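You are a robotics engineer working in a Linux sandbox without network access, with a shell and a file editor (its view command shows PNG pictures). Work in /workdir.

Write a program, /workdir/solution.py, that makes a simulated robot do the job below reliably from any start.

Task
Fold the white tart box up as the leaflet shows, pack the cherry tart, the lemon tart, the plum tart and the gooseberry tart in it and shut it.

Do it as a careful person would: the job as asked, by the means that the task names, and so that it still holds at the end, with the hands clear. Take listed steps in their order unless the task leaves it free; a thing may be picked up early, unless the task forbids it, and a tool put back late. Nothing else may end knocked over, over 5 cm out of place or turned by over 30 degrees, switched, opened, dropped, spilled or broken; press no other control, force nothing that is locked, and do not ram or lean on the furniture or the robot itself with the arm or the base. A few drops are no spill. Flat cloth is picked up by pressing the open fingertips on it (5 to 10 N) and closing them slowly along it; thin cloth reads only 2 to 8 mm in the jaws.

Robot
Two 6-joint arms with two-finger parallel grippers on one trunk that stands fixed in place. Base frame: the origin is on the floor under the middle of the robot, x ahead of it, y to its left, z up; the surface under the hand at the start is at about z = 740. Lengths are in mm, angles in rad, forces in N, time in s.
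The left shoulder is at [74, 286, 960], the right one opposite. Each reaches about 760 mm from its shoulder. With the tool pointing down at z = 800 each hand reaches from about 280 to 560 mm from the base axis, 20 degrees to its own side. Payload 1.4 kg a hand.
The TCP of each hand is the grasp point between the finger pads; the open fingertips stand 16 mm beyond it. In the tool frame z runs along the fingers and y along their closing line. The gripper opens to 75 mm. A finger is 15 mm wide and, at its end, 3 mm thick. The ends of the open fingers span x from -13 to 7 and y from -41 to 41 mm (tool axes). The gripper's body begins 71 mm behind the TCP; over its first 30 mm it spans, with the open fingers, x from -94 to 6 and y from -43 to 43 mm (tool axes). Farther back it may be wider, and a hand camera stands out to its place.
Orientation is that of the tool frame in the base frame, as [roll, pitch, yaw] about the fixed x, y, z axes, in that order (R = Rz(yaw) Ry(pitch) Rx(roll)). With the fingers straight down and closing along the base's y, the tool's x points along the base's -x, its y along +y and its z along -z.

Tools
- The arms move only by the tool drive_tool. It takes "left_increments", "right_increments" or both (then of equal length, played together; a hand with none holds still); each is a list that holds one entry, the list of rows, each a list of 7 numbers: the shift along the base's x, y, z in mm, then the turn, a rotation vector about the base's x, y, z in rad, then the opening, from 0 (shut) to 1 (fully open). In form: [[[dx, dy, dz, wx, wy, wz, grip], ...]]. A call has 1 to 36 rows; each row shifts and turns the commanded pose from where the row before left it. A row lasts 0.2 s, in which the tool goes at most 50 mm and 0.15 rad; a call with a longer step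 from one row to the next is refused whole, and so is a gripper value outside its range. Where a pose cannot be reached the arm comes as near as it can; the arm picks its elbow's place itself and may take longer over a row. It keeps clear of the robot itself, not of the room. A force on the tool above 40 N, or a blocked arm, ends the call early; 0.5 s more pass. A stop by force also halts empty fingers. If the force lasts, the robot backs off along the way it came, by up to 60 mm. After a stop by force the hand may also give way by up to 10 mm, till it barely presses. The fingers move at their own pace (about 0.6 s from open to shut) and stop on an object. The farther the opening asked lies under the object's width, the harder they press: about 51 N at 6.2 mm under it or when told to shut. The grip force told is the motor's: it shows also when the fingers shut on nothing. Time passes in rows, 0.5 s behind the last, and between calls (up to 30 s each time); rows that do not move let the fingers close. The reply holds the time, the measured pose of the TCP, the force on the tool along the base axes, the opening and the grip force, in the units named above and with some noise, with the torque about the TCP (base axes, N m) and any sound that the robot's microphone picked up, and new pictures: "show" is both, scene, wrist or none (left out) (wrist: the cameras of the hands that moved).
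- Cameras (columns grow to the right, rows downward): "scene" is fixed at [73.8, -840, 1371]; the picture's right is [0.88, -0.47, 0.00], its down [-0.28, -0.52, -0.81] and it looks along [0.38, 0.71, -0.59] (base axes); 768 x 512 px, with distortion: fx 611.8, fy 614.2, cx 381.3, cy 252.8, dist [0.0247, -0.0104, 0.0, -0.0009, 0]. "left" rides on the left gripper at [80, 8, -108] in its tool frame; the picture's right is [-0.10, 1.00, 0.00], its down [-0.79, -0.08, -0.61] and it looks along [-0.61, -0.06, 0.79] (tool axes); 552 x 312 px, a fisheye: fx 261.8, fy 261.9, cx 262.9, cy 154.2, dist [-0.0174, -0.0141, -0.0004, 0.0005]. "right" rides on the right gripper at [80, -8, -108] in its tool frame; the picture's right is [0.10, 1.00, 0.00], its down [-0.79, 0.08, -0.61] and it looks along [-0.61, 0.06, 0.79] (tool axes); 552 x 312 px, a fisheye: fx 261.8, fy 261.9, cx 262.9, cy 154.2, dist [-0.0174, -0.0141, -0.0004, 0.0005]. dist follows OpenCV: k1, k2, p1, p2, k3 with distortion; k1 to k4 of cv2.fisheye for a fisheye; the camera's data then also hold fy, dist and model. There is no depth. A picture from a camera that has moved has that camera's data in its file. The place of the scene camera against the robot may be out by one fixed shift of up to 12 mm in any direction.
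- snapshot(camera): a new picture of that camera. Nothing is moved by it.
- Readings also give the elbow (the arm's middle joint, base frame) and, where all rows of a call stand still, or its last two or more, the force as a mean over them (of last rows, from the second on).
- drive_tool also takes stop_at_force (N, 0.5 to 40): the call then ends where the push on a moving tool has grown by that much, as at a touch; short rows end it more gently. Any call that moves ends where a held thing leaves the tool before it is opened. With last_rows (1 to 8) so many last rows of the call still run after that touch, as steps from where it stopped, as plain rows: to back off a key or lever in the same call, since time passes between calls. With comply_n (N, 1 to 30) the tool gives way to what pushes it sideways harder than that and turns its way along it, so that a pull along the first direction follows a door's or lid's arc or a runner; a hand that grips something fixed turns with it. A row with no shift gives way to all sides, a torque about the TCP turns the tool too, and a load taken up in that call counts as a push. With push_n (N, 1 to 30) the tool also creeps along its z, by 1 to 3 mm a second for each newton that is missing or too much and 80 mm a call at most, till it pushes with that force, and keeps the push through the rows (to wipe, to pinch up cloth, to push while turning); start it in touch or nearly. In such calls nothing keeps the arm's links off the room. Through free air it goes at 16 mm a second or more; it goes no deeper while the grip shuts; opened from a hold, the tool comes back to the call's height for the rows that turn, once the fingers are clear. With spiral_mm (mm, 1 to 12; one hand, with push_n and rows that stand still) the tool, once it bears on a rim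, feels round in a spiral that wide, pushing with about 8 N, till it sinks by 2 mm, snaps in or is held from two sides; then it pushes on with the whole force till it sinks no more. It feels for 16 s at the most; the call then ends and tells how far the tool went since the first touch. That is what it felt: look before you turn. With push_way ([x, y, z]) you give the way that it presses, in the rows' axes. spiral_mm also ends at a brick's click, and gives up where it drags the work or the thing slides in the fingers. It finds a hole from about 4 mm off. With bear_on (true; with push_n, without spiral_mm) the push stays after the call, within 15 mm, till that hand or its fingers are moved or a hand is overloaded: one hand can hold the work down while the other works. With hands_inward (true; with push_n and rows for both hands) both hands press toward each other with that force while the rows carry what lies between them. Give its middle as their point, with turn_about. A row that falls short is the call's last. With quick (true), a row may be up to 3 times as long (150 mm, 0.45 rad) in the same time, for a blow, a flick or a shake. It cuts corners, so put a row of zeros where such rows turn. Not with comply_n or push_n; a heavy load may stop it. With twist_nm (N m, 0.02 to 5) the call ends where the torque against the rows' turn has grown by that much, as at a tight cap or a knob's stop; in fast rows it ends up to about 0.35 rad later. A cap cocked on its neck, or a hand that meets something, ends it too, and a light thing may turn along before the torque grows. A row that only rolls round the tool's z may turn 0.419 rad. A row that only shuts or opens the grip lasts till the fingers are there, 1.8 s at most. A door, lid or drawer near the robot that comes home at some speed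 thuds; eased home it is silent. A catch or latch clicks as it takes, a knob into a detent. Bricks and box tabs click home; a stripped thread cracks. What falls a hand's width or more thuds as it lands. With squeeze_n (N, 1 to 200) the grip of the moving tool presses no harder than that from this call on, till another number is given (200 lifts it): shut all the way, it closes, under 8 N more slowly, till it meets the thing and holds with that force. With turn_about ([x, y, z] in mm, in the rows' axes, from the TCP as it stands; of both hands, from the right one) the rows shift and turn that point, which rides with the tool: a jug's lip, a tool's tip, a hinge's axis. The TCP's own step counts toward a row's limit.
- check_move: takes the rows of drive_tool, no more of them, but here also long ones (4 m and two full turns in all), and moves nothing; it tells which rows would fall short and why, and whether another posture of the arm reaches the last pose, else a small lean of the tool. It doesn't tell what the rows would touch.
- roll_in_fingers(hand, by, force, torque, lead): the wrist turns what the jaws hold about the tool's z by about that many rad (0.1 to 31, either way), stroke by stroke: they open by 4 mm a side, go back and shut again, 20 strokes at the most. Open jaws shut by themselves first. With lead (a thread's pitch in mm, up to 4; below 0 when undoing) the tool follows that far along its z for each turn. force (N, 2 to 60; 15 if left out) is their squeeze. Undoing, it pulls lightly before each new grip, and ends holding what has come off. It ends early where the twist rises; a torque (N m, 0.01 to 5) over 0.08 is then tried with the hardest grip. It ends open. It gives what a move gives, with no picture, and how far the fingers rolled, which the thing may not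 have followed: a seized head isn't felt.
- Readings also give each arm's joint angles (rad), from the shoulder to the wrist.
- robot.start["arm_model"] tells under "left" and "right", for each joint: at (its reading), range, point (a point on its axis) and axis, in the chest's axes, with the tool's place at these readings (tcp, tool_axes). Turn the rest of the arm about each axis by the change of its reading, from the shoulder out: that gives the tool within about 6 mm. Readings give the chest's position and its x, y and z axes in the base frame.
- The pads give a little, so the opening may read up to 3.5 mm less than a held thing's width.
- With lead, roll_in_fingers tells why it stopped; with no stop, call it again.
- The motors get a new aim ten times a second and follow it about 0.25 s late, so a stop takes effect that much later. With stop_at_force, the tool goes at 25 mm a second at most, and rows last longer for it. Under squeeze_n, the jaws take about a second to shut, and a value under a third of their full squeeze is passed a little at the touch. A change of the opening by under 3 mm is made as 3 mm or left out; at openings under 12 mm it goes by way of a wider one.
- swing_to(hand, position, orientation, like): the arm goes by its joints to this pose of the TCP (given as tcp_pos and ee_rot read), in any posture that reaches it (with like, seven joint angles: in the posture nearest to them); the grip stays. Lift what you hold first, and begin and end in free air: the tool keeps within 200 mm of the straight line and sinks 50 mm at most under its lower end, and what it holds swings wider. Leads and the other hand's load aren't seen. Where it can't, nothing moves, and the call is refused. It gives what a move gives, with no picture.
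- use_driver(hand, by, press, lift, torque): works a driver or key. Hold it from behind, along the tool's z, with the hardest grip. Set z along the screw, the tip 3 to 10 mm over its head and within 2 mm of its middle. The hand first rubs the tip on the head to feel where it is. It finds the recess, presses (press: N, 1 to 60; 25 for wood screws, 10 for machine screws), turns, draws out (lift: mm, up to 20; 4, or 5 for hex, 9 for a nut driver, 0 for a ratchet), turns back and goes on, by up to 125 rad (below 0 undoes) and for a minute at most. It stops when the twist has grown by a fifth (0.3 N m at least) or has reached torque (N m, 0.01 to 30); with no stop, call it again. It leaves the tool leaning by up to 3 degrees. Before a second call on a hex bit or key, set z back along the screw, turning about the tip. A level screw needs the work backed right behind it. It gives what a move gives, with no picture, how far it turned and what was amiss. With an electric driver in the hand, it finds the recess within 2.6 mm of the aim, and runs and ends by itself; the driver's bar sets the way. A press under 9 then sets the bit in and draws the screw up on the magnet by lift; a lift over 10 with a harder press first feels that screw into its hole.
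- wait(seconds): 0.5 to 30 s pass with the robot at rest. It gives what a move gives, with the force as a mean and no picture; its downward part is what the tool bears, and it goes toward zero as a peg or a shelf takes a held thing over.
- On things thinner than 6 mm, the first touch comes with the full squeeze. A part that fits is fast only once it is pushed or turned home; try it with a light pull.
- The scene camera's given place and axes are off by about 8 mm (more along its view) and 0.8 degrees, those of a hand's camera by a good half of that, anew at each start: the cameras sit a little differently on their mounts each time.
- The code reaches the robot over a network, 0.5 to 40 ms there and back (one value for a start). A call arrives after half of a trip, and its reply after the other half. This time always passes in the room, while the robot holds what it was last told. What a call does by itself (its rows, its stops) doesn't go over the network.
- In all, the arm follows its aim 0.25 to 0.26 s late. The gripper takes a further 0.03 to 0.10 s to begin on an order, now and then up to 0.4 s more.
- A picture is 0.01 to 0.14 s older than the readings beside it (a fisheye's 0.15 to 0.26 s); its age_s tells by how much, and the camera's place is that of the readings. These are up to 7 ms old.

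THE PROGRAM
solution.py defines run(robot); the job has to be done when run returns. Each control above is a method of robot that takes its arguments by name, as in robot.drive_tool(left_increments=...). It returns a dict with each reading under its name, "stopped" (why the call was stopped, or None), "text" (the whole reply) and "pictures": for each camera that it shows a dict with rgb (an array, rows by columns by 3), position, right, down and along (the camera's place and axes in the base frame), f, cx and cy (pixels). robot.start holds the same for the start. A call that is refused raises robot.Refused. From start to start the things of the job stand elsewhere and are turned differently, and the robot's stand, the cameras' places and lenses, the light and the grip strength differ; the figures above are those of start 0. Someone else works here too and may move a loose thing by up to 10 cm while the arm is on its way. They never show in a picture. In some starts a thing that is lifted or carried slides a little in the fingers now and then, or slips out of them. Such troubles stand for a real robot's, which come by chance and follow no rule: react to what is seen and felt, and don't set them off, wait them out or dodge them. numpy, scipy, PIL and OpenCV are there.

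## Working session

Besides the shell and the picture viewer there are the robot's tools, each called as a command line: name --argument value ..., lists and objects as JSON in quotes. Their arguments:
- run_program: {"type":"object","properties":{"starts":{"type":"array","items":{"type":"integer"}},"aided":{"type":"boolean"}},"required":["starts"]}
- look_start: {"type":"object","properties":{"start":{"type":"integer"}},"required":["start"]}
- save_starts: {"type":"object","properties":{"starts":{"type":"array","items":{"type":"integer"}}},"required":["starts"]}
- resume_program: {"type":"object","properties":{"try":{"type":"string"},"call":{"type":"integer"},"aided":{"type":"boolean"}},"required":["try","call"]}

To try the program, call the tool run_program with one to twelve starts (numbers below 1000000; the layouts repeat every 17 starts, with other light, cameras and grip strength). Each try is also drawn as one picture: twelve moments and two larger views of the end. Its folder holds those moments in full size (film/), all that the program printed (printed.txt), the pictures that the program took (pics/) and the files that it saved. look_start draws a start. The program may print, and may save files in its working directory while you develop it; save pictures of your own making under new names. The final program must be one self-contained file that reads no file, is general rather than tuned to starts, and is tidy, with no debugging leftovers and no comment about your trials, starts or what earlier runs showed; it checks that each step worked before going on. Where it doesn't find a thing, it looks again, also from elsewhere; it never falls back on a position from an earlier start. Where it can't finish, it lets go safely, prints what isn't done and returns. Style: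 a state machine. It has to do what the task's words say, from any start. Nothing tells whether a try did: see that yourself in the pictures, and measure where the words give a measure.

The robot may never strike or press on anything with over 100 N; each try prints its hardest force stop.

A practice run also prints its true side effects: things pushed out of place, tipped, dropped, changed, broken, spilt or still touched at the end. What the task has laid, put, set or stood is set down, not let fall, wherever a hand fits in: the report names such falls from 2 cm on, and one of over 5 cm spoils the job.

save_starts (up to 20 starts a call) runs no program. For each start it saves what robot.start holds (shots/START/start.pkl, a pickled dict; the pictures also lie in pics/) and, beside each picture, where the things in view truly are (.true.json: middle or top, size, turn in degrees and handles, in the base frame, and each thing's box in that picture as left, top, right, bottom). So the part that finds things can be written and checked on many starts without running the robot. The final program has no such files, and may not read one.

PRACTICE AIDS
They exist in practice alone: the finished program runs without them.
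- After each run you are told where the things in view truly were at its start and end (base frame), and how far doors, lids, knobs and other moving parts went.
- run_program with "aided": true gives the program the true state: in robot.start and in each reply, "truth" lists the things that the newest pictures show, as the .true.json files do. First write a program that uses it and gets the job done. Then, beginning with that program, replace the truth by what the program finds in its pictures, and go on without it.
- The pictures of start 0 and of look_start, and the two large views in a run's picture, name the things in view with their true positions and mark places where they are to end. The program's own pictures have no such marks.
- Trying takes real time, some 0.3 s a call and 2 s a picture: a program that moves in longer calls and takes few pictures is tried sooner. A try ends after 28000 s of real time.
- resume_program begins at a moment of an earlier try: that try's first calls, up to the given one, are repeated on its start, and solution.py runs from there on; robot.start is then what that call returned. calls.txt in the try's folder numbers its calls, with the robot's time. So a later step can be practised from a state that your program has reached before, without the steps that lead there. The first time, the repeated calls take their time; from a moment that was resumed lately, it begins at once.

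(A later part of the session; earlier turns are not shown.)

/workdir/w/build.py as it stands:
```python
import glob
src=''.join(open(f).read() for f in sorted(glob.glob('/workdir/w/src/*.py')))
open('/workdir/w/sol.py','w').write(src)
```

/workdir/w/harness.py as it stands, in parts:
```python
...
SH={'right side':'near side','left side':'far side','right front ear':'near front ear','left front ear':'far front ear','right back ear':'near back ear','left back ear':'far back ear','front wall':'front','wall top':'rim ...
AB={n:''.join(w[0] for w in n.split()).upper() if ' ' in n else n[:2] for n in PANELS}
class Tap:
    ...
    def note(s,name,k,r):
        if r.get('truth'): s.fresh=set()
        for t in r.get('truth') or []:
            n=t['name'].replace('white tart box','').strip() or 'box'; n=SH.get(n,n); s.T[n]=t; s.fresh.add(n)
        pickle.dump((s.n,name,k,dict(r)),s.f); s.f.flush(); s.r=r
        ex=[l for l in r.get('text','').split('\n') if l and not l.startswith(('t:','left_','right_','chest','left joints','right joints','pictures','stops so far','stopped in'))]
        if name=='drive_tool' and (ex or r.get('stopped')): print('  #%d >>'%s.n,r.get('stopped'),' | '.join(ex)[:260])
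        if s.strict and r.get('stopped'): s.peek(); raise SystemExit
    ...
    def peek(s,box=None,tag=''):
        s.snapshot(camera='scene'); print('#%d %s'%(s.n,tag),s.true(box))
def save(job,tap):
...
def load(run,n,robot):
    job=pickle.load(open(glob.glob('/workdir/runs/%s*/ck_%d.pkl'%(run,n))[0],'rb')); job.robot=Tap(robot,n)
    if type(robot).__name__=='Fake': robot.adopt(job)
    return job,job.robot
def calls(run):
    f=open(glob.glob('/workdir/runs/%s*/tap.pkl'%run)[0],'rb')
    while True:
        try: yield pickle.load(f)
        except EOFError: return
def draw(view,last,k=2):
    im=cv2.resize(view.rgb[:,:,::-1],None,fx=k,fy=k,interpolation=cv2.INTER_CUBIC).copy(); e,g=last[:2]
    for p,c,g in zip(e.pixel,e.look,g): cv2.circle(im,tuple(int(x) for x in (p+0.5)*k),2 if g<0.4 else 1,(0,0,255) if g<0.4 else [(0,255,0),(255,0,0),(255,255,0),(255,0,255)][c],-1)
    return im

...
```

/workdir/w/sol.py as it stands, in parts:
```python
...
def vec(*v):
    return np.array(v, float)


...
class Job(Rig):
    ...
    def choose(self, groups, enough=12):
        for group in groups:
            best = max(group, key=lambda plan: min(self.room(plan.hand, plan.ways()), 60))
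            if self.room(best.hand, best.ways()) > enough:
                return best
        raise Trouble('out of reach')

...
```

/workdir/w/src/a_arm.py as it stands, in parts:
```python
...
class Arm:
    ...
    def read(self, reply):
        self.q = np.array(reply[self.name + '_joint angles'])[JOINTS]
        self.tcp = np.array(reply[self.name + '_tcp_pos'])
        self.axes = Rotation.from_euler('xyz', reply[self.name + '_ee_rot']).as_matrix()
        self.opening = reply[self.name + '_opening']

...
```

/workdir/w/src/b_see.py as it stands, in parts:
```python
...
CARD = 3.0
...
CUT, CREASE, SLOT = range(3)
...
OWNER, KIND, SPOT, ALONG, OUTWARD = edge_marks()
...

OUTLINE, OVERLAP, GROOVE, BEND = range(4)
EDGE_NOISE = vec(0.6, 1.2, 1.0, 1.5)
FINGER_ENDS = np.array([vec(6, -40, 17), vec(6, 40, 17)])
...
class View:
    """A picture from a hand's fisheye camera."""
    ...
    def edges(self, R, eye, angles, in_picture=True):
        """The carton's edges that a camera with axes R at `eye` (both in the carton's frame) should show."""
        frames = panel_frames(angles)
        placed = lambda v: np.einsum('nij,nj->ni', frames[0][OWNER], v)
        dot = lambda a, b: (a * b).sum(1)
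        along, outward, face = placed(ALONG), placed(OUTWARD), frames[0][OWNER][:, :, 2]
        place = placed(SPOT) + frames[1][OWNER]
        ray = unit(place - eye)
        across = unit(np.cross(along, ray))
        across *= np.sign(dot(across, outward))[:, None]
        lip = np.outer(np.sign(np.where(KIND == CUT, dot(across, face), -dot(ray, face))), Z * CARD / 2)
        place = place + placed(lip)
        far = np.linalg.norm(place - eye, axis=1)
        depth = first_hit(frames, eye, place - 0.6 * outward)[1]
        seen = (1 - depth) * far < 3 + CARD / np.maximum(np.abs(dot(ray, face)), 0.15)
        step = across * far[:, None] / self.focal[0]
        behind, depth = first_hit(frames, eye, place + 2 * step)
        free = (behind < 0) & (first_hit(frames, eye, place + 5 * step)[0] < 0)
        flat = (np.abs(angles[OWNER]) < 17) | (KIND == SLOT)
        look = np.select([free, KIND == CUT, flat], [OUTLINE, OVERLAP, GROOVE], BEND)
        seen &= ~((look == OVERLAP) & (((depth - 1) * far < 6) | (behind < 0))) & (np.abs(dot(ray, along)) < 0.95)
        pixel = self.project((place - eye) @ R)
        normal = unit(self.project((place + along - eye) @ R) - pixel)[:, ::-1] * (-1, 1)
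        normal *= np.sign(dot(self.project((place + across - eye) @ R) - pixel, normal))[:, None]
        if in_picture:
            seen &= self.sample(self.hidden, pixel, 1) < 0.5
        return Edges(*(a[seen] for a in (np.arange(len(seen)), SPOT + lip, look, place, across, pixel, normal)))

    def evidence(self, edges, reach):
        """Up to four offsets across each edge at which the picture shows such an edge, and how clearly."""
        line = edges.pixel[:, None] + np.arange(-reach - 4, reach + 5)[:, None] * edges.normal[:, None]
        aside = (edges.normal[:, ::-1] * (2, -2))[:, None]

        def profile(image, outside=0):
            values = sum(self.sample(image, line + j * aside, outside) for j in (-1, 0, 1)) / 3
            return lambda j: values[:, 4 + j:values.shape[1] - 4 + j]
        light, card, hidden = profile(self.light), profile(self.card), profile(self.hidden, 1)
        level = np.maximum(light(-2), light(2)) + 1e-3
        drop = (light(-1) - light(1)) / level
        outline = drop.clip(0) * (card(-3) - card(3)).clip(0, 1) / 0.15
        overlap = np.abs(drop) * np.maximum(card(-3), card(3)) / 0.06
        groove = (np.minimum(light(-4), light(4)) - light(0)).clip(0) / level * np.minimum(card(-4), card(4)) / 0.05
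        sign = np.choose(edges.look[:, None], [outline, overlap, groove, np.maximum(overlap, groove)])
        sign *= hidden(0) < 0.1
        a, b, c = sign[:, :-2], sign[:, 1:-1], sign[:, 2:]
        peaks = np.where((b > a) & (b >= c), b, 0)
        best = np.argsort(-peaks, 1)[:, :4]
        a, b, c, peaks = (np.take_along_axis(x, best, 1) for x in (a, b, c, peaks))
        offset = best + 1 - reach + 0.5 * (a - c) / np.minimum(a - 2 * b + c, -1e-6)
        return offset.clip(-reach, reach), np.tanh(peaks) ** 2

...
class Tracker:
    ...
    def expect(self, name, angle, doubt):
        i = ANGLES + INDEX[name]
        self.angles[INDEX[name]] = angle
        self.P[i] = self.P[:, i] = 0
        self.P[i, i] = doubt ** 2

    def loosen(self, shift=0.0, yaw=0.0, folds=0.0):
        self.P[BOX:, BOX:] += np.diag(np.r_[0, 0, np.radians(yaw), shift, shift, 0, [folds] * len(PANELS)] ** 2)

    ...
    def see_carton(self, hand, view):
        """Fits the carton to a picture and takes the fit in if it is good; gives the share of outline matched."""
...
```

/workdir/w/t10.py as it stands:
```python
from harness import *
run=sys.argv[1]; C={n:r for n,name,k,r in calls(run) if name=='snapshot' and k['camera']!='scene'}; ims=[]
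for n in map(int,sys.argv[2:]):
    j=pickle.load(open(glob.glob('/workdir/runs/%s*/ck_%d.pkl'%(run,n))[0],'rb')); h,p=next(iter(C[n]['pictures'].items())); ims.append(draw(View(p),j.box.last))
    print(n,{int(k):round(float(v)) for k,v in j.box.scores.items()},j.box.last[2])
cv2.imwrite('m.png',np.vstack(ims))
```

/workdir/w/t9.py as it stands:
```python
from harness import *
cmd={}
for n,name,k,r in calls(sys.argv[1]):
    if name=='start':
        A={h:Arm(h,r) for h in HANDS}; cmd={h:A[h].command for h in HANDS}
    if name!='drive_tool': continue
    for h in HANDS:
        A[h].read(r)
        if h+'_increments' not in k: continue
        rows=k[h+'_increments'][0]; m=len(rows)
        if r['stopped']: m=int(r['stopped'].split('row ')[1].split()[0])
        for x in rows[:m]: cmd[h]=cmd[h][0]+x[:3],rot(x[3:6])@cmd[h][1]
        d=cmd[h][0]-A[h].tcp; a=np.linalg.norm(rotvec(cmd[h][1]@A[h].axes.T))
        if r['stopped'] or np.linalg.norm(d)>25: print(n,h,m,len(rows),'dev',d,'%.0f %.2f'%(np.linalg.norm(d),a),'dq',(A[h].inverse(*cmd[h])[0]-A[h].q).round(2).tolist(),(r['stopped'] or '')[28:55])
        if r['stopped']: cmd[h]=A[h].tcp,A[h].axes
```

resume_program --try "047_start14" --call 29 --aided true

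```text
start 14: the program ran to its end; ended at 546 s after 325 calls; force stops 0; side effects: none; picture: runs/051_start14/film.png
truly, at the start (base frame, mm): white tart box middle [415.0, 49.0, 741.0], turned 170.0 degrees; cherry tart middle [439.0, 442.0, 750.0], turned 147.0 degrees; white tart box inside top [414.0, 47.0, 743.0], turned 170.0 degrees; lemon tart middle [543.0, 374.0, 750.0], turned -117.0 degrees; plum tart middle [332.0, -359.0, 750.0], turned -134.0 degrees; gooseberry tart middle [640.0, -308.0, 750.0], turned 64.0 degrees; white tart box right front ear middle [330.0, 179.0, 741.0], turned to -0.0 degrees (shut 90.0, open 0.0); white tart box wall top middle [440.0, 187.0, 741.0], turned to -0.0 degrees (shut 90.0, open 0.0); white tart box front wall middle [435.0, 159.0, 741.0], turned to -0.0 degrees (shut 90.0, open 0.0); white tart box inner wall middle [445.0, 215.0, 741.0], turned to -0.0 degrees (shut 90.0, open 0.0); white tart box right lid wing middle [279.0, -153.0, 741.0], turned to 0.0 degrees (shut 90.0, open 0.0); white tart box right side middle [309.0, 68.0, 741.0], turned to -0.0 degrees (shut 90.0, open 0.0); white tart box right back ear middle [289.0, -42.0, 741.0], turned to 0.0 degrees (shut 90.0, open 0.0); white tart box lid middle [375.0, -167.0, 741.0], turned to 0.0 degrees (shut 90.0, open 0.0); white tart box back wall middle [394.0, -62.0, 741.0], turned to -0.0 degrees (shut 90.0, open 0.0); white tart box lid flap middle [356.0, -268.0, 741.0], turned to 0.0 degrees (shut 90.0, open 0.0)
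truly, at the end (base frame, mm): white tart box middle [464.0, 40.0, 742.0], turned 170.0 degrees; white tart box inside top [464.0, 38.0, 743.0], turned 170.0 degrees; lemon tart middle [543.0, 374.0, 750.0], turned -117.0 degrees; plum tart middle [332.0, -359.0, 750.0], turned -134.0 degrees; gooseberry tart middle [640.0, -308.0, 750.0], turned 64.0 degrees; white tart box left lid wing middle [499.0, -193.0, 761.0], turned to 94.2 degrees (shut 90.0, open 0.0); white tart box lid flap middle [411.0, -254.0, 762.0], turned to 96.0 degrees (shut 90.0, open 0.0); white tart box lid middle [425.0, -176.0, 741.0], turned to 0.0 degrees (shut 90.0, open 0.0); white tart box left back ear middle [550.0, -89.0, 742.0], turned to 0.0 degrees (shut 90.0, open 0.0); white tart box back wall middle [444.0, -71.0, 742.0], turned to -0.0 degrees (shut 90.0, open 0.0); white tart box right lid wing middle [331.0, -162.0, 748.0], turned to 20.2 degrees (shut 90.0, open 0.0); white tart box right back ear middle [341.0, -51.0, 750.0], turned to 0.6 degrees (shut 90.0, open 0.0); white tart box left side middle [570.0, 21.0, 742.0], turned to 0.0 degrees (shut 90.0, open 0.0); leaflet middle [713.0, -6.0, 873.0], turned -90.0 degrees; white tart box right side middle [360.0, 59.0, 750.0], turned to 19.8 degrees (shut 90.0, open 0.0); white tart box right front ear middle [381.0, 169.0, 750.0], turned to 0.0 degrees (shut 90.0, open 0.0)
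truly, parts that move: white tart box right front ear turns from 90 (shut) to 0 (open) degrees: -0 at the start, -0 to -0 on the way, 0 at the end; white tart box wall top turns from 90 (shut) to 0 (open) degrees: -0 at the start, -0 to -0 on the way, -0 at the end; white tart box front wall turns from 90 (shut) to 0 (open) degrees: -0 at the start, -0 to -0 on the way, 0 at the end; white tart box inner wall turns from 90 (shut) to 0 (open) degrees: -0 at the start, -0 to -0 on the way, 0 at the end; white tart box right lid wing turns from 90 (shut) to 0 (open) degrees: 0 at the start, 0 to 87 on the way, 20.2 at the end; white tart box right side turns from 90 (shut) to 0 (open) degrees: -0 at the start, -0.1 to 121.9 on the way, 19.8 at the end; white tart box right back ear turns from 90 (shut) to 0 (open) degrees: 0 at the start, 0 to 0.6 on the way, 0.6 at the end; white tart box lid turns from 90 (shut) to 0 (open) degrees: 0 at the start, -0.3 to 1.6 on the way, 0 at the end
0 FS 0/0
  #140 >> stopped in row 12 (left hand): the arm was blocked (hand on something outside); the commanded pose is now the measured one 
  #145 q0.31 FS 0/0
l 60 0 -5 38 plan 32  #152 >> stopped in row 16 (left hand): the arm was blocked (hand on something outside); the commanded pose is now the measured one 
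  #159 q0.40 FS 0/0
l 60 0 -5 38 plan 32  #166 >> stopped in row 16 (left hand): the arm was blocked (hand on something outside); the commanded pose is now the measured one 
  #173 q0.41 FS 0/0
l 60 0 -5 38 plan 32  #180 >> stopped in row 16 (left hand): the arm was blocked (hand on something outside); the commanded pose is now the measured one 
true [452, 30] y-14 est [411, 42] y-11.7 NS=19/94 FS=0/13
  #192 q0.73 fl 0/-0
r -40 0 5 38 plan 38 | th10 r23/23 w57/58 g0 in31 z3 sl-8  #202 q0.79 fl 10/12
r -40 0 5 38 plan 74  #206 >> stopped in row 17 (right hand): the held thing left the tool; the commanded pose is now the measured one 
  #213 q0.77 fl 33/38
r -40 0 5 38 plan 180 | th147 r39/38 w15/15 g0 in34 z3 sl-2 | th132 r10/5 w25/24 g1 in33 z3 sl-1  #226 q0.68 fl 77/81
r -40 0 5 38 plan 180 | th147 r23/22 w32/30 g0 in54 z3 sl-3 | th172 r6/5 w23/24 g2 in51 z4 sl-1  #237 q0.73 fl 96/93
true [454, 38] y-15 est [451, 32] y-15.9 fl=96/93 NS=20/68 NW=1/3
  #241 q0.87 NW 1/3
r -258 0 5 38 plan 41 | th41 r25/23 w57/55 g8 in21 z5 sl-6  #249 q0.81 NW 16/20
r -258 0 5 38 plan 126  #255 >> stopped in row 21 (right hand): the held thing left the tool; the commanded pose is now the measured one 
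  #262 q0.68 NW 61/68
r -258 0 5 38 plan 180 | th22 r23/22 w31/30 g0 in36 z7 sl17 | th22 r6/5 w23/24 g0 in35 z6 sl17  #275 q0.57 NW 24/69
r -258 0 5 38 plan 180 | th20 r22/21 w30/30 g0 in58 z6 sl-13 | th20 r7/5 w23/24 g0 in56 z5 sl-12  #288 q0.57 NW 20/84
true [466, 35] y-9 est [460, 29] y-10.2 fl=96/93 NS=20/68 NW=20/84
  #292 q0.52 FW 0/2
r -258 0 5 38 plan 40 | th2 r23/24 w58/58 g0 in32 z1 sl-8  #303 q0.75 FW 2/6
r -258 0 5 38 plan 44 | th41 r24/23 w57/55 g8 in22 z2 sl-3  #314 q0.78 FW 16/19
r -258 0 5 38 plan 83  #321 >> stopped in row 15 (right hand): the held thing left the tool; the commanded pose is now the measured one 
  #328 q0.76 FW 36/40
r -258 0 5 38 plan 180 | th144 r40/38 w18/17 g0 in36 z2 sl-2 | th126 r10/5 w25/24 g4 in31 z3 sl1  #341 q0.77 FW 76/79
r -258 0 5 38 plan 180 | th149 r23/22 w30/31 g0 in54 z2 sl-4 | th172 r6/5 w24/24 g1 in51 z3 sl-2  #354 q0.61 FW 94/93
true [464, 38] y-10 est [463, 34] y-11.4 fl=96/93 NS=20/68 NW=20/88 FBE=0/3 FW=94/93
```

```bash
cd /workdir; head -22 runs/051_start14/printed.txt | cut -c1-210; cd w; python t10.py 051 100 262 > /dev/null 2>&1; ls ../runs/051_start14/ | tr '\n' ' '
```

```text
  #31 q0.88 NS -0/-0
l 60 180 5 38 plan 32 | th4 r24/24 w59/58 g0 in15 z1 sl-5  #44 q0.92 NS 4/5
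r -60 0 20 38 plan 37 | th39 r25/23 w60/58 g8 in15 z6 sl-4  #53 q0.94 NS 15/16
r -60 0 20 38 plan 68  #60 >> stopped in row 15 (right hand): the held thing left the tool; the commanded pose is now the measured one 
  #66 q0.92 NS 32/34
r -60 0 20 38 plan 128 | th122 r39/38 w22/23 g0 in23 z6 sl-1  #76 q0.85 NS 62/65
r -60 0 20 38 plan 180 | th21 r27/25 w26/27 g0 in23 z5 sl21 | th17 r8/5 w31/32 g0 in21 z5 sl23  #89 q0.37 NS 21/77
r -60 0 20 38 plan 180 | th19 r20/18 w37/36 g0 in23 z5 sl24 | th13 r6/5 w30/32 g0 in22 z5 sl26true [457, 34] y-15 est [411, 42] y-11.7 NS=19/94
  #107 q0.08 FS 0/-0
l 60 0 -5 38 plan 32  #114 >> stopped in row 1 (left hand): the arm was blocked (hand on something outside); the commanded pose is now the measured one 
  #121 q0.42 FS -0/0
l 60 0 -5 38 plan 32  #128 >> stopped in row 16 (left hand): the arm was blocked (hand on something outside); the commanded pose is now the measured one 
  #135 q0.40 FS 0/0
  #140 >> stopped in row 12 (left hand): the arm was blocked (hand on something outside); the commanded pose is now the measured one 
  #145 q0.31 FS 0/0
l 60 0 -5 38 plan 32  #152 >> stopped in row 16 (left hand): the arm was blocked (hand on something outside); the commanded pose is now the measured one 
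  #159 q0.40 FS 0/0
l 60 0 -5 38 plan 32  #166 >> stopped in row 16 (left hand): the arm was blocked (hand on something outside); the commanded pose is now the measured one 
  #173 q0.41 FS 0/0
l 60 0 -5 38 plan 32  #180 >> stopped in row 16 (left hand): the arm was blocked (hand on something outside); the commanded pose is now the measured one 
true [452, 30] y-14 est [411, 42] y-11.7 NS=19/94 FS=0/13
  #192 q0.73 fl 0/-0
calls.txt ck_107.pkl ck_121.pkl ck_135.pkl ck_145.pkl ck_159.pkl ck_173.pkl ck_192.pkl ck_202.pkl ck_213.pkl ck_226.pkl ck_237.pkl ck_241.pkl ck_249.pkl ck_262.pkl ck_275.pkl ck_288.pkl ck_292.pkl ck_303.pkl ck_31.pkl ck_314.pkl ck_328.pkl ck_341.pkl ck_354.pkl ck_44.pkl ck_53.pkl ck_66.pkl ck_76.pkl ck_89.pkl film film.png pics printed.txt solution.py tap.pkl 
```

```bash
cd /workdir/w; python t9.py 051 | awk '{ if ($0 ~ /block/ || $0 ~ / left /) print }' | cut -c1-130 | head -30; python t9.py 046 | cut -c1-130 | tail -4; python t9.py 051 | grep right | awk '{for(i=1;i<=NF;i++) if ($i=="dq" && $(i-2)>85) print}' | cut -c1-130
```

```text
34 left 12 12 dev [-28.8  10.7 -34.7] 46 0.11 dq [-0.01, 0.09, 0.05, -0.06, -0.07, -0.01] 
35 left 16 16 dev [  6.1  -7.3 -56.7] 58 0.09 dq [-0.01, 0.11, 0.04, -0.2, -0.04, -0.05] 
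60 right 15 15 dev [ 16.4 -27.2 -79.7] 86 0.21 dq [-0.0, 0.13, 0.02, -0.16, 0.2, -0.06] d): the held thing left the
113 left 12 12 dev [-73.6  47.  -93.8] 128 0.35 dq [-0.0, 0.2, 0.04, 0.09, 0.13, 0.02] 
114 left 1 16 dev [-79.5  46.2 -94.2] 132 0.37 dq [0.01, 0.17, 0.07, 0.09, 0.14, 0.02] : the arm was blocked (hand
117 left 1 1 dev [13.3 -4.1 21.5] 26 0.07 dq [-0.01, -0.02, -0.04, -0.01, -0.02, -0.0] 
127 left 12 12 dev [-66.4  41.7 -85.9] 116 0.28 dq [-0.0, 0.13, 0.12, 0.01, 0.11, 0.0] 
128 left 16 16 dev [-120.2   60.   -84.6] 159 0.50 dq [-0.0, 0.09, 0.1, 0.29, 0.1, -0.06] ): the arm was blocked (han
132 left 1 1 dev [14.  -4.6 20.7] 25 0.07 dq [-0.0, -0.03, -0.02, -0.03, -0.02, 0.01] 
140 left 12 12 dev [ -74.1   45.7 -104.7] 136 0.32 dq [0.0, 0.16, 0.14, -0.02, 0.14, 0.01] ): the arm was blocked (han
143 left 1 1 dev [10.9 -6.1 22.2] 25 0.06 dq [-0.01, -0.02, -0.04, 0.0, -0.03, -0.01] 
151 left 12 12 dev [-67.6  43.7 -88.1] 119 0.30 dq [-0.01, 0.15, 0.1, 0.03, 0.12, 0.0] 
152 left 16 16 dev [-122.5   62.4  -86.5] 162 0.51 dq [-0.0, 0.09, 0.11, 0.29, 0.1, -0.06] ): the arm was blocked (han
165 left 12 12 dev [-66.3  44.8 -91. ] 121 0.29 dq [-0.0, 0.14, 0.12, -0.0, 0.13, 0.01] 
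166 left 16 16 dev [-121.3   60.4  -89.3] 162 0.50 dq [0.0, 0.1, 0.11, 0.27, 0.11, -0.05] ): the arm was blocked (han
179 left 12 12 dev [-67.3  40.8 -89.8] 119 0.29 dq [0.0, 0.14, 0.12, 0.0, 0.12, 0.01] 
180 left 16 16 dev [-121.3   60.6  -88.5] 162 0.50 dq [0.0, 0.1, 0.12, 0.27, 0.11, -0.05] ): the arm was blocked (han
206 right 17 17 dev [ 11.3  32.9 -55.4] 65 0.30 dq [0.0, 0.01, 0.12, -0.34, -0.14, 0.09] d): the held thing left the
255 right 21 21 dev [ 57.   -7.4 -75.2] 95 0.38 dq [-0.01, 0.03, 0.1, -0.46, 0.1, -0.09] d): the held thing left the
321 right 15 15 dev [-118.2  -13.5  -67.1] 137 0.49 dq [0.01, 0.05, 0.06, 0.37, -0.14, 0.1] d): the held thing left the
185 left 12 12 dev [-55.6  35.4 -78.8] 103 0.27 dq [0.01, 0.16, 0.04, 0.06, 0.08, 0.07] 
186 left 12 12 dev [-90.7  50.4 -78.3] 130 0.39 dq [0.0, 0.14, 0.06, 0.19, 0.06, 0.04] 
196 left 12 12 dev [-54.   34.  -76.1] 99 0.27 dq [0.0, 0.17, 0.02, 0.07, 0.08, 0.07] 
197 left 12 12 dev [-89.   49.4 -75.4] 127 0.39 dq [-0.0, 0.14, 0.05, 0.2, 0.05, 0.04] 
48 right 12 12 dev [-45.6 -67.9 -60.7] 102 0.29 dq [0.0, 0.16, 0.07, 0.06, 0.05, -0.01] 
49 right 16 16 dev [-16.7 -45.6 -73. ] 88 0.19 dq [-0.0, 0.15, 0.06, -0.07, 0.14, -0.04] 
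60 right 15 15 dev [ 16.4 -27.2 -79.7] 86 0.21 dq [-0.0, 0.13, 0.02, -0.16, 0.2, -0.06] d): the held thing left the
255 right 21 21 dev [ 57.   -7.4 -75.2] 95 0.38 dq [-0.01, 0.03, 0.1, -0.46, 0.1, -0.09] d): the held thing left the
298 right 12 12 dev [-77.7   2.7 -73. ] 107 0.30 dq [-0.01, 0.16, 0.07, 0.04, -0.12, 0.02] 
299 right 17 17 dev [-108.3   -9.1  -59.1] 124 0.40 dq [-0.0, 0.09, 0.08, 0.21, -0.11, 0.08] 
309 right 12 12 dev [-77.    2.3 -73.8] 107 0.29 dq [-0.01, 0.16, 0.07, 0.04, -0.11, 0.02] 
310 right 17 17 dev [-114.9   -7.4  -61.5] 131 0.43 dq [0.0, 0.09, 0.08, 0.24, -0.12, 0.07] 
320 right 10 10 dev [-67.2  -0.1 -57.7] 89 0.26 dq [0.0, 0.12, 0.05, 0.07, -0.07, 0.03] 
321 right 15 15 dev [-118.2  -13.5  -67.1] 137 0.49 dq [0.01, 0.05, 0.06, 0.37, -0.14, 0.1] d): the held thing left the
335 right 23 23 dev [-68.5 -13.5 -54.1] 88 0.28 dq [0.0, 0.07, 0.05, 0.16, -0.09, 0.04] 
337 right 13 13 dev [-81.   -0.8 -43.5] 92 0.30 dq [0.01, 0.08, 0.07, 0.13, -0.11, 0.03] 
```

```bash
cd /workdir/w; python t10.py 051 76 262 | cut -c1-330
```

```text
76 {27: 28, 30: 28, 33: 28, 36: 28, 39: 27, 42: 28, 45: 28, 48: 27, 51: 28, 54: 31, 57: 37, 60: 48, 63: 59, 66: 49, 69: 34, 72: 28, 75: 26} [-0.   0.  -0.   1.4 -1.5 -0.3  0.  -0.1 -0.1  0.2  0.  -0.   0.   1.6 -0.2 -0.2 -0.  -0.  -0.   0.1 -0. ]
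262 {14: 24, 17: 25, 20: 25, 23: 25, 26: 26, 29: 25, 32: 25, 35: 25, 38: 25, 41: 25, 44: 26, 47: 25, 50: 26, 53: 26, 56: 26, 59: 28, 62: 33, 65: 38, 68: 41, 71: 33, 74: 29, 77: 29} [ -0.    0.   -0.1 -34.1   4.1  -0.1   0.    0.   -0.   -0.    0.2   0.    0.    0.1   0.    0.   -0.8   0.2  -0.    0.1  -0.1]
```

View /workdir/w/m.png

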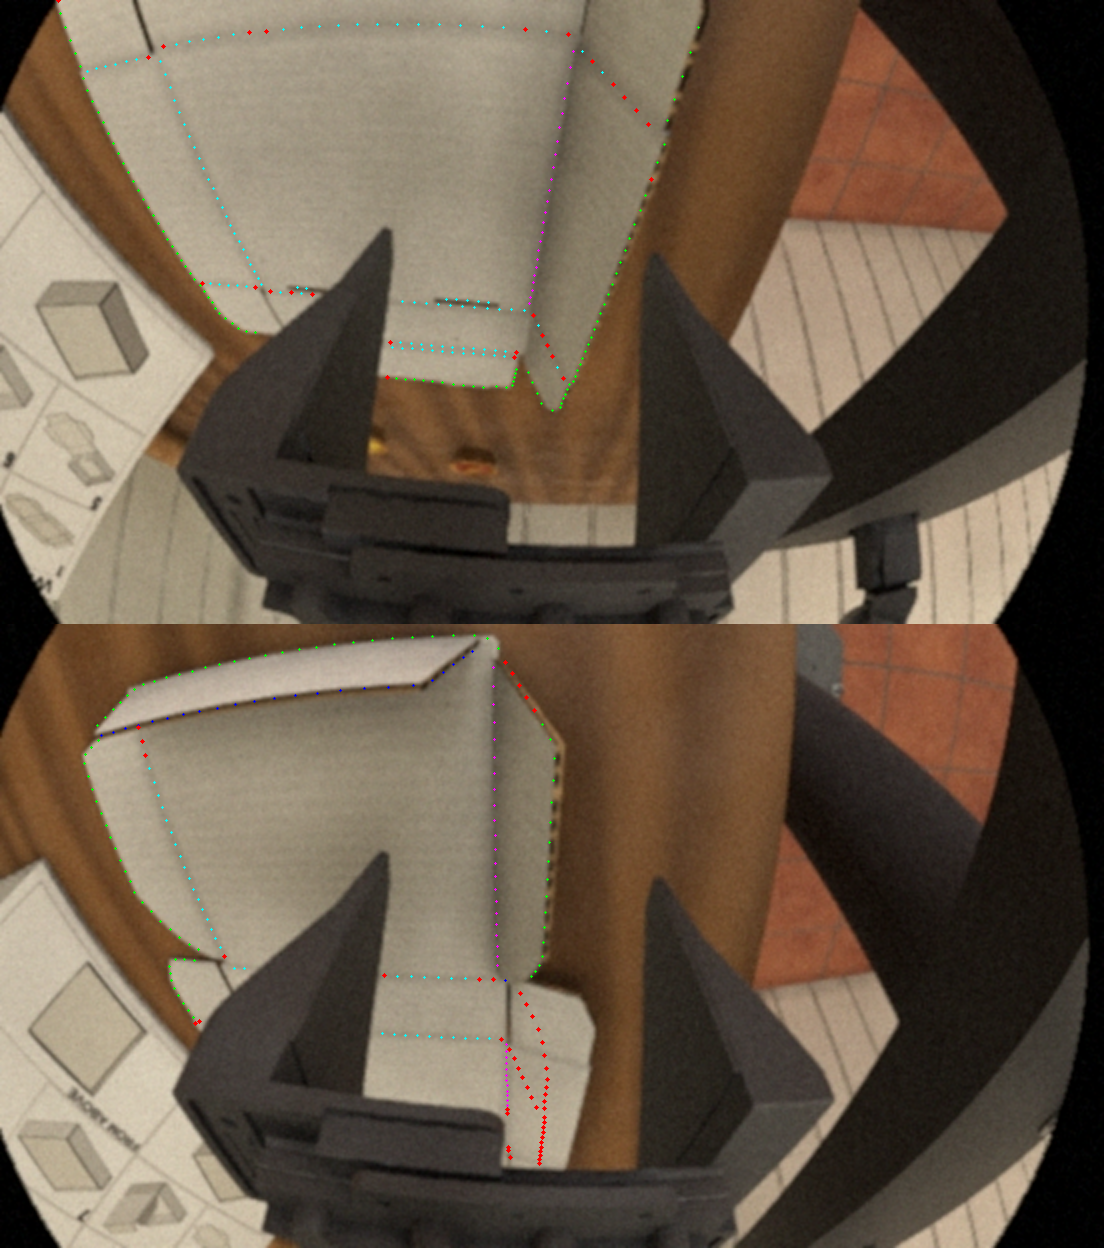

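```bash
cd /workdir/w; cat > t11.py <<'E'
from harness import *
run=sys.argv[1]; C={n:r for n,name,k,r in calls(run) if name=='snapshot' and k['camera']!='scene'}; ims=[]
for n in map(int,sys.argv[2:]):
    j=pickle.load(open(glob.glob('/workdir/runs/%s*/ck_%d.pkl'%(run,n))[0],'rb')); h,p=next(iter(C[n]['pictures'].items())); v=View(p)
    T={SH.get(t['name'].replace('white tart box','').strip()):t['now'] for t in C[n]['truth'] if 'now' in t}
    for k,a in T.items(): j.box.expect(k,a,3 if abs(a)>1 else 0.5)
    j.box.loosen(3,1); q=j.box.see_carton(h,v); e,g=j.box.last[:2]
    print(n,'q%.2f'%q,' '.join('%s %.0f/%.1f'%(AB[k],a,j.box[k]) for k,a in T.items() if a>1),[(int((e.look==k).sum()),round(float(g[e.look==k].mean()),2)) for k in range(5) if (e.look==k).any()]); ims.append(draw(v,j.box.last))
cv2.imwrite('m.png',np.vstack(ims[-2:]))
E
python t11.py 051 53 66 76 202 213 226 237 249 262 314 328 341 354
python - <<'E'
s=open('src/b_see.py').read()
s=s.replace("OUTLINE, OVERLAP, GROOVE, BEND = range(4)\nEDGE_NOISE = vec(0.6, 1.2, 1.0, 1.5)","OUTLINE, OVERLAP, GROOVE, BEND, RAW = range(5)\nEDGE_NOISE = vec(0.6, 1.2, 1.0, 1.5, 0.8)")
s=s.replace("lip = np.outer(np.sign(np.where(KIND == CUT, dot(across, face), -dot(ray, face))), Z * CARD / 2)","lip = np.outer(-np.sign(dot(ray, face)), Z * CARD / 2)")
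s=s.replace("""        look = np.select([free, KIND == CUT, flat], [OUTLINE, OVERLAP, GROOVE], BEND)
""","""        raw = (KIND == CUT) & (-dot(ray, outward) * CARD * self.focal[0] / far > 1.2)
        look = np.select([free, raw, KIND == CUT, flat], [OUTLINE, RAW, OVERLAP, GROOVE], BEND)
""")
s=s.replace("""        seen &= ~((look == OVERLAP) & (((depth - 1) * far < 6) | (behind < 0))) & (np.abs(dot(ray, along)) < 0.95)
""","""        seen &= ~((look == OVERLAP) & (((depth - 1) * far < 6) | (behind < 0))) & (np.abs(dot(ray, along)) < 0.95)
        seen &= (look != RAW) | ((depth - 1) * far > 5)
""")
s=s.replace("""        sign = np.choose(edges.look[:, None], [outline, overlap, groove, np.maximum(overlap, groove)])
""","""        raw = drop.clip(0) * card(-3) / 0.15
        sign = np.choose(edges.look[:, None], [outline, overlap, groove, np.maximum(overlap, groove), raw])
""")
open('src/b_see.py','w').write(s)
s=open('harness.py').read()
s=s.replace("(255,0,255)][c]","(255,0,255),(0,255,255)][c]")
open('harness.py','w').write(s)
E
echo; python t11.py 051 53 66 76 202 213 226 237 249 262 314 328 341 354
```

```text
53 q0.94 NS 15/16.2 [(97, 0.94), (1, 0.78), (137, 0.61)]
66 q0.92 NS 32/33.5 [(97, 0.92), (2, 0.95), (116, 0.61), (24, 0.76)]
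76 q0.85 NS 62/65.7 [(98, 0.85), (124, 0.59), (24, 0.92)]
202 q0.86 fl 10/11.4 NW 1/2.7 NS 19/21.8 [(121, 0.86), (7, 0.85), (186, 0.57), (13, 0.75)]
213 q0.86 fl 33/37.1 NW 1/2.2 NS 19/21.3 [(121, 0.86), (7, 0.8), (166, 0.55), (34, 0.84)]
226 q0.80 fl 77/80.6 NW 1/1.8 NS 20/21.5 [(129, 0.8), (7, 0.84), (185, 0.6), (41, 0.85)]
237 q0.86 fl 96/93.9 NW 1/1.8 NS 20/21.9 [(132, 0.86), (22, 0.89), (187, 0.6), (21, 0.8)]
249 q0.95 NW 16/18.0 fl 96/95.0 NS 20/21.0 [(119, 0.95), (23, 1.0), (51, 0.58), (28, 0.59)]
262 q0.90 NW 61/66.1 fl 96/94.9 NS 20/21.6 [(118, 0.9), (24, 0.99), (54, 0.57), (35, 0.86)]
314 q0.92 FW 16/17.5 fl 96/94.7 NW 20/20.8 NS 20/20.9 [(103, 0.92), (24, 1.0), (33, 0.61), (43, 0.76)]
328 q0.91 FW 36/38.9 fl 96/94.6 NW 20/20.4 NS 20/20.9 [(99, 0.91), (26, 0.96), (34, 0.67), (43, 0.84)]
341 q0.92 FW 76/79.2 fl 96/95.0 NW 20/19.5 NS 20/20.1 [(102, 0.92), (24, 0.96), (68, 0.66), (43, 0.86)]
354 q0.80 FW 94/94.0 fl 96/94.8 NW 20/19.3 NS 20/19.9 [(108, 0.8), (38, 0.99), (68, 0.67), (21, 0.79)]

53 q0.94 NS 15/16.2 [(97, 0.94), (1, 0.78), (137, 0.61), (5, 0.95)]
66 q0.93 NS 32/32.7 [(97, 0.93), (2, 0.95), (116, 0.6), (24, 0.88), (5, 0.75)]
76 q0.85 NS 62/62.6 [(102, 0.85), (124, 0.59), (24, 0.92), (4, 0.97)]
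202 q0.85 fl 10/11.4 NW 1/2.5 NS 19/19.5 [(123, 0.85), (7, 0.85), (186, 0.57), (13, 0.74), (1, 0.94)]
213 q0.86 fl 33/35.0 NW 1/2.2 NS 19/19.4 [(122, 0.86), (7, 0.81), (166, 0.55), (34, 0.85), (2, 0.47)]
226 q0.82 fl 77/77.0 NW 1/1.7 NS 20/19.3 [(130, 0.82), (7, 0.87), (185, 0.61), (41, 0.85), (1, 0.0)]
237 q0.85 fl 96/97.1 NW 1/1.6 NS 20/19.3 [(133, 0.85), (7, 0.79), (187, 0.6), (21, 0.8), (16, 0.94)]
249 q0.94 NW 16/17.0 fl 96/96.7 NS 20/19.3 [(119, 0.94), (72, 0.59), (6, 0.62), (27, 0.96)]
262 q0.90 NW 61/62.5 fl 96/96.2 NS 20/19.5 [(118, 0.9), (4, 0.57), (54, 0.57), (35, 0.87), (26, 0.96)]
314 q0.91 FW 16/15.5 fl 96/96.3 NW 20/20.0 NS 20/19.7 [(104, 0.91), (1, 1.0), (55, 0.6), (20, 0.87), (26, 0.97)]
328 q0.94 FW 36/36.1 fl 96/96.2 NW 20/20.4 NS 20/19.8 [(98, 0.94), (4, 0.72), (34, 0.67), (42, 0.86), (26, 0.97)]
341 q0.94 FW 76/76.7 fl 96/96.0 NW 20/19.4 NS 20/18.4 [(102, 0.94), (1, 0.0), (68, 0.66), (43, 0.88), (25, 0.92)]
354 q0.81 FW 94/96.2 fl 96/95.9 NW 20/18.6 NS 20/18.5 [(109, 0.81), (2, 0.97), (68, 0.67), (21, 0.8), (38, 0.62)]
```

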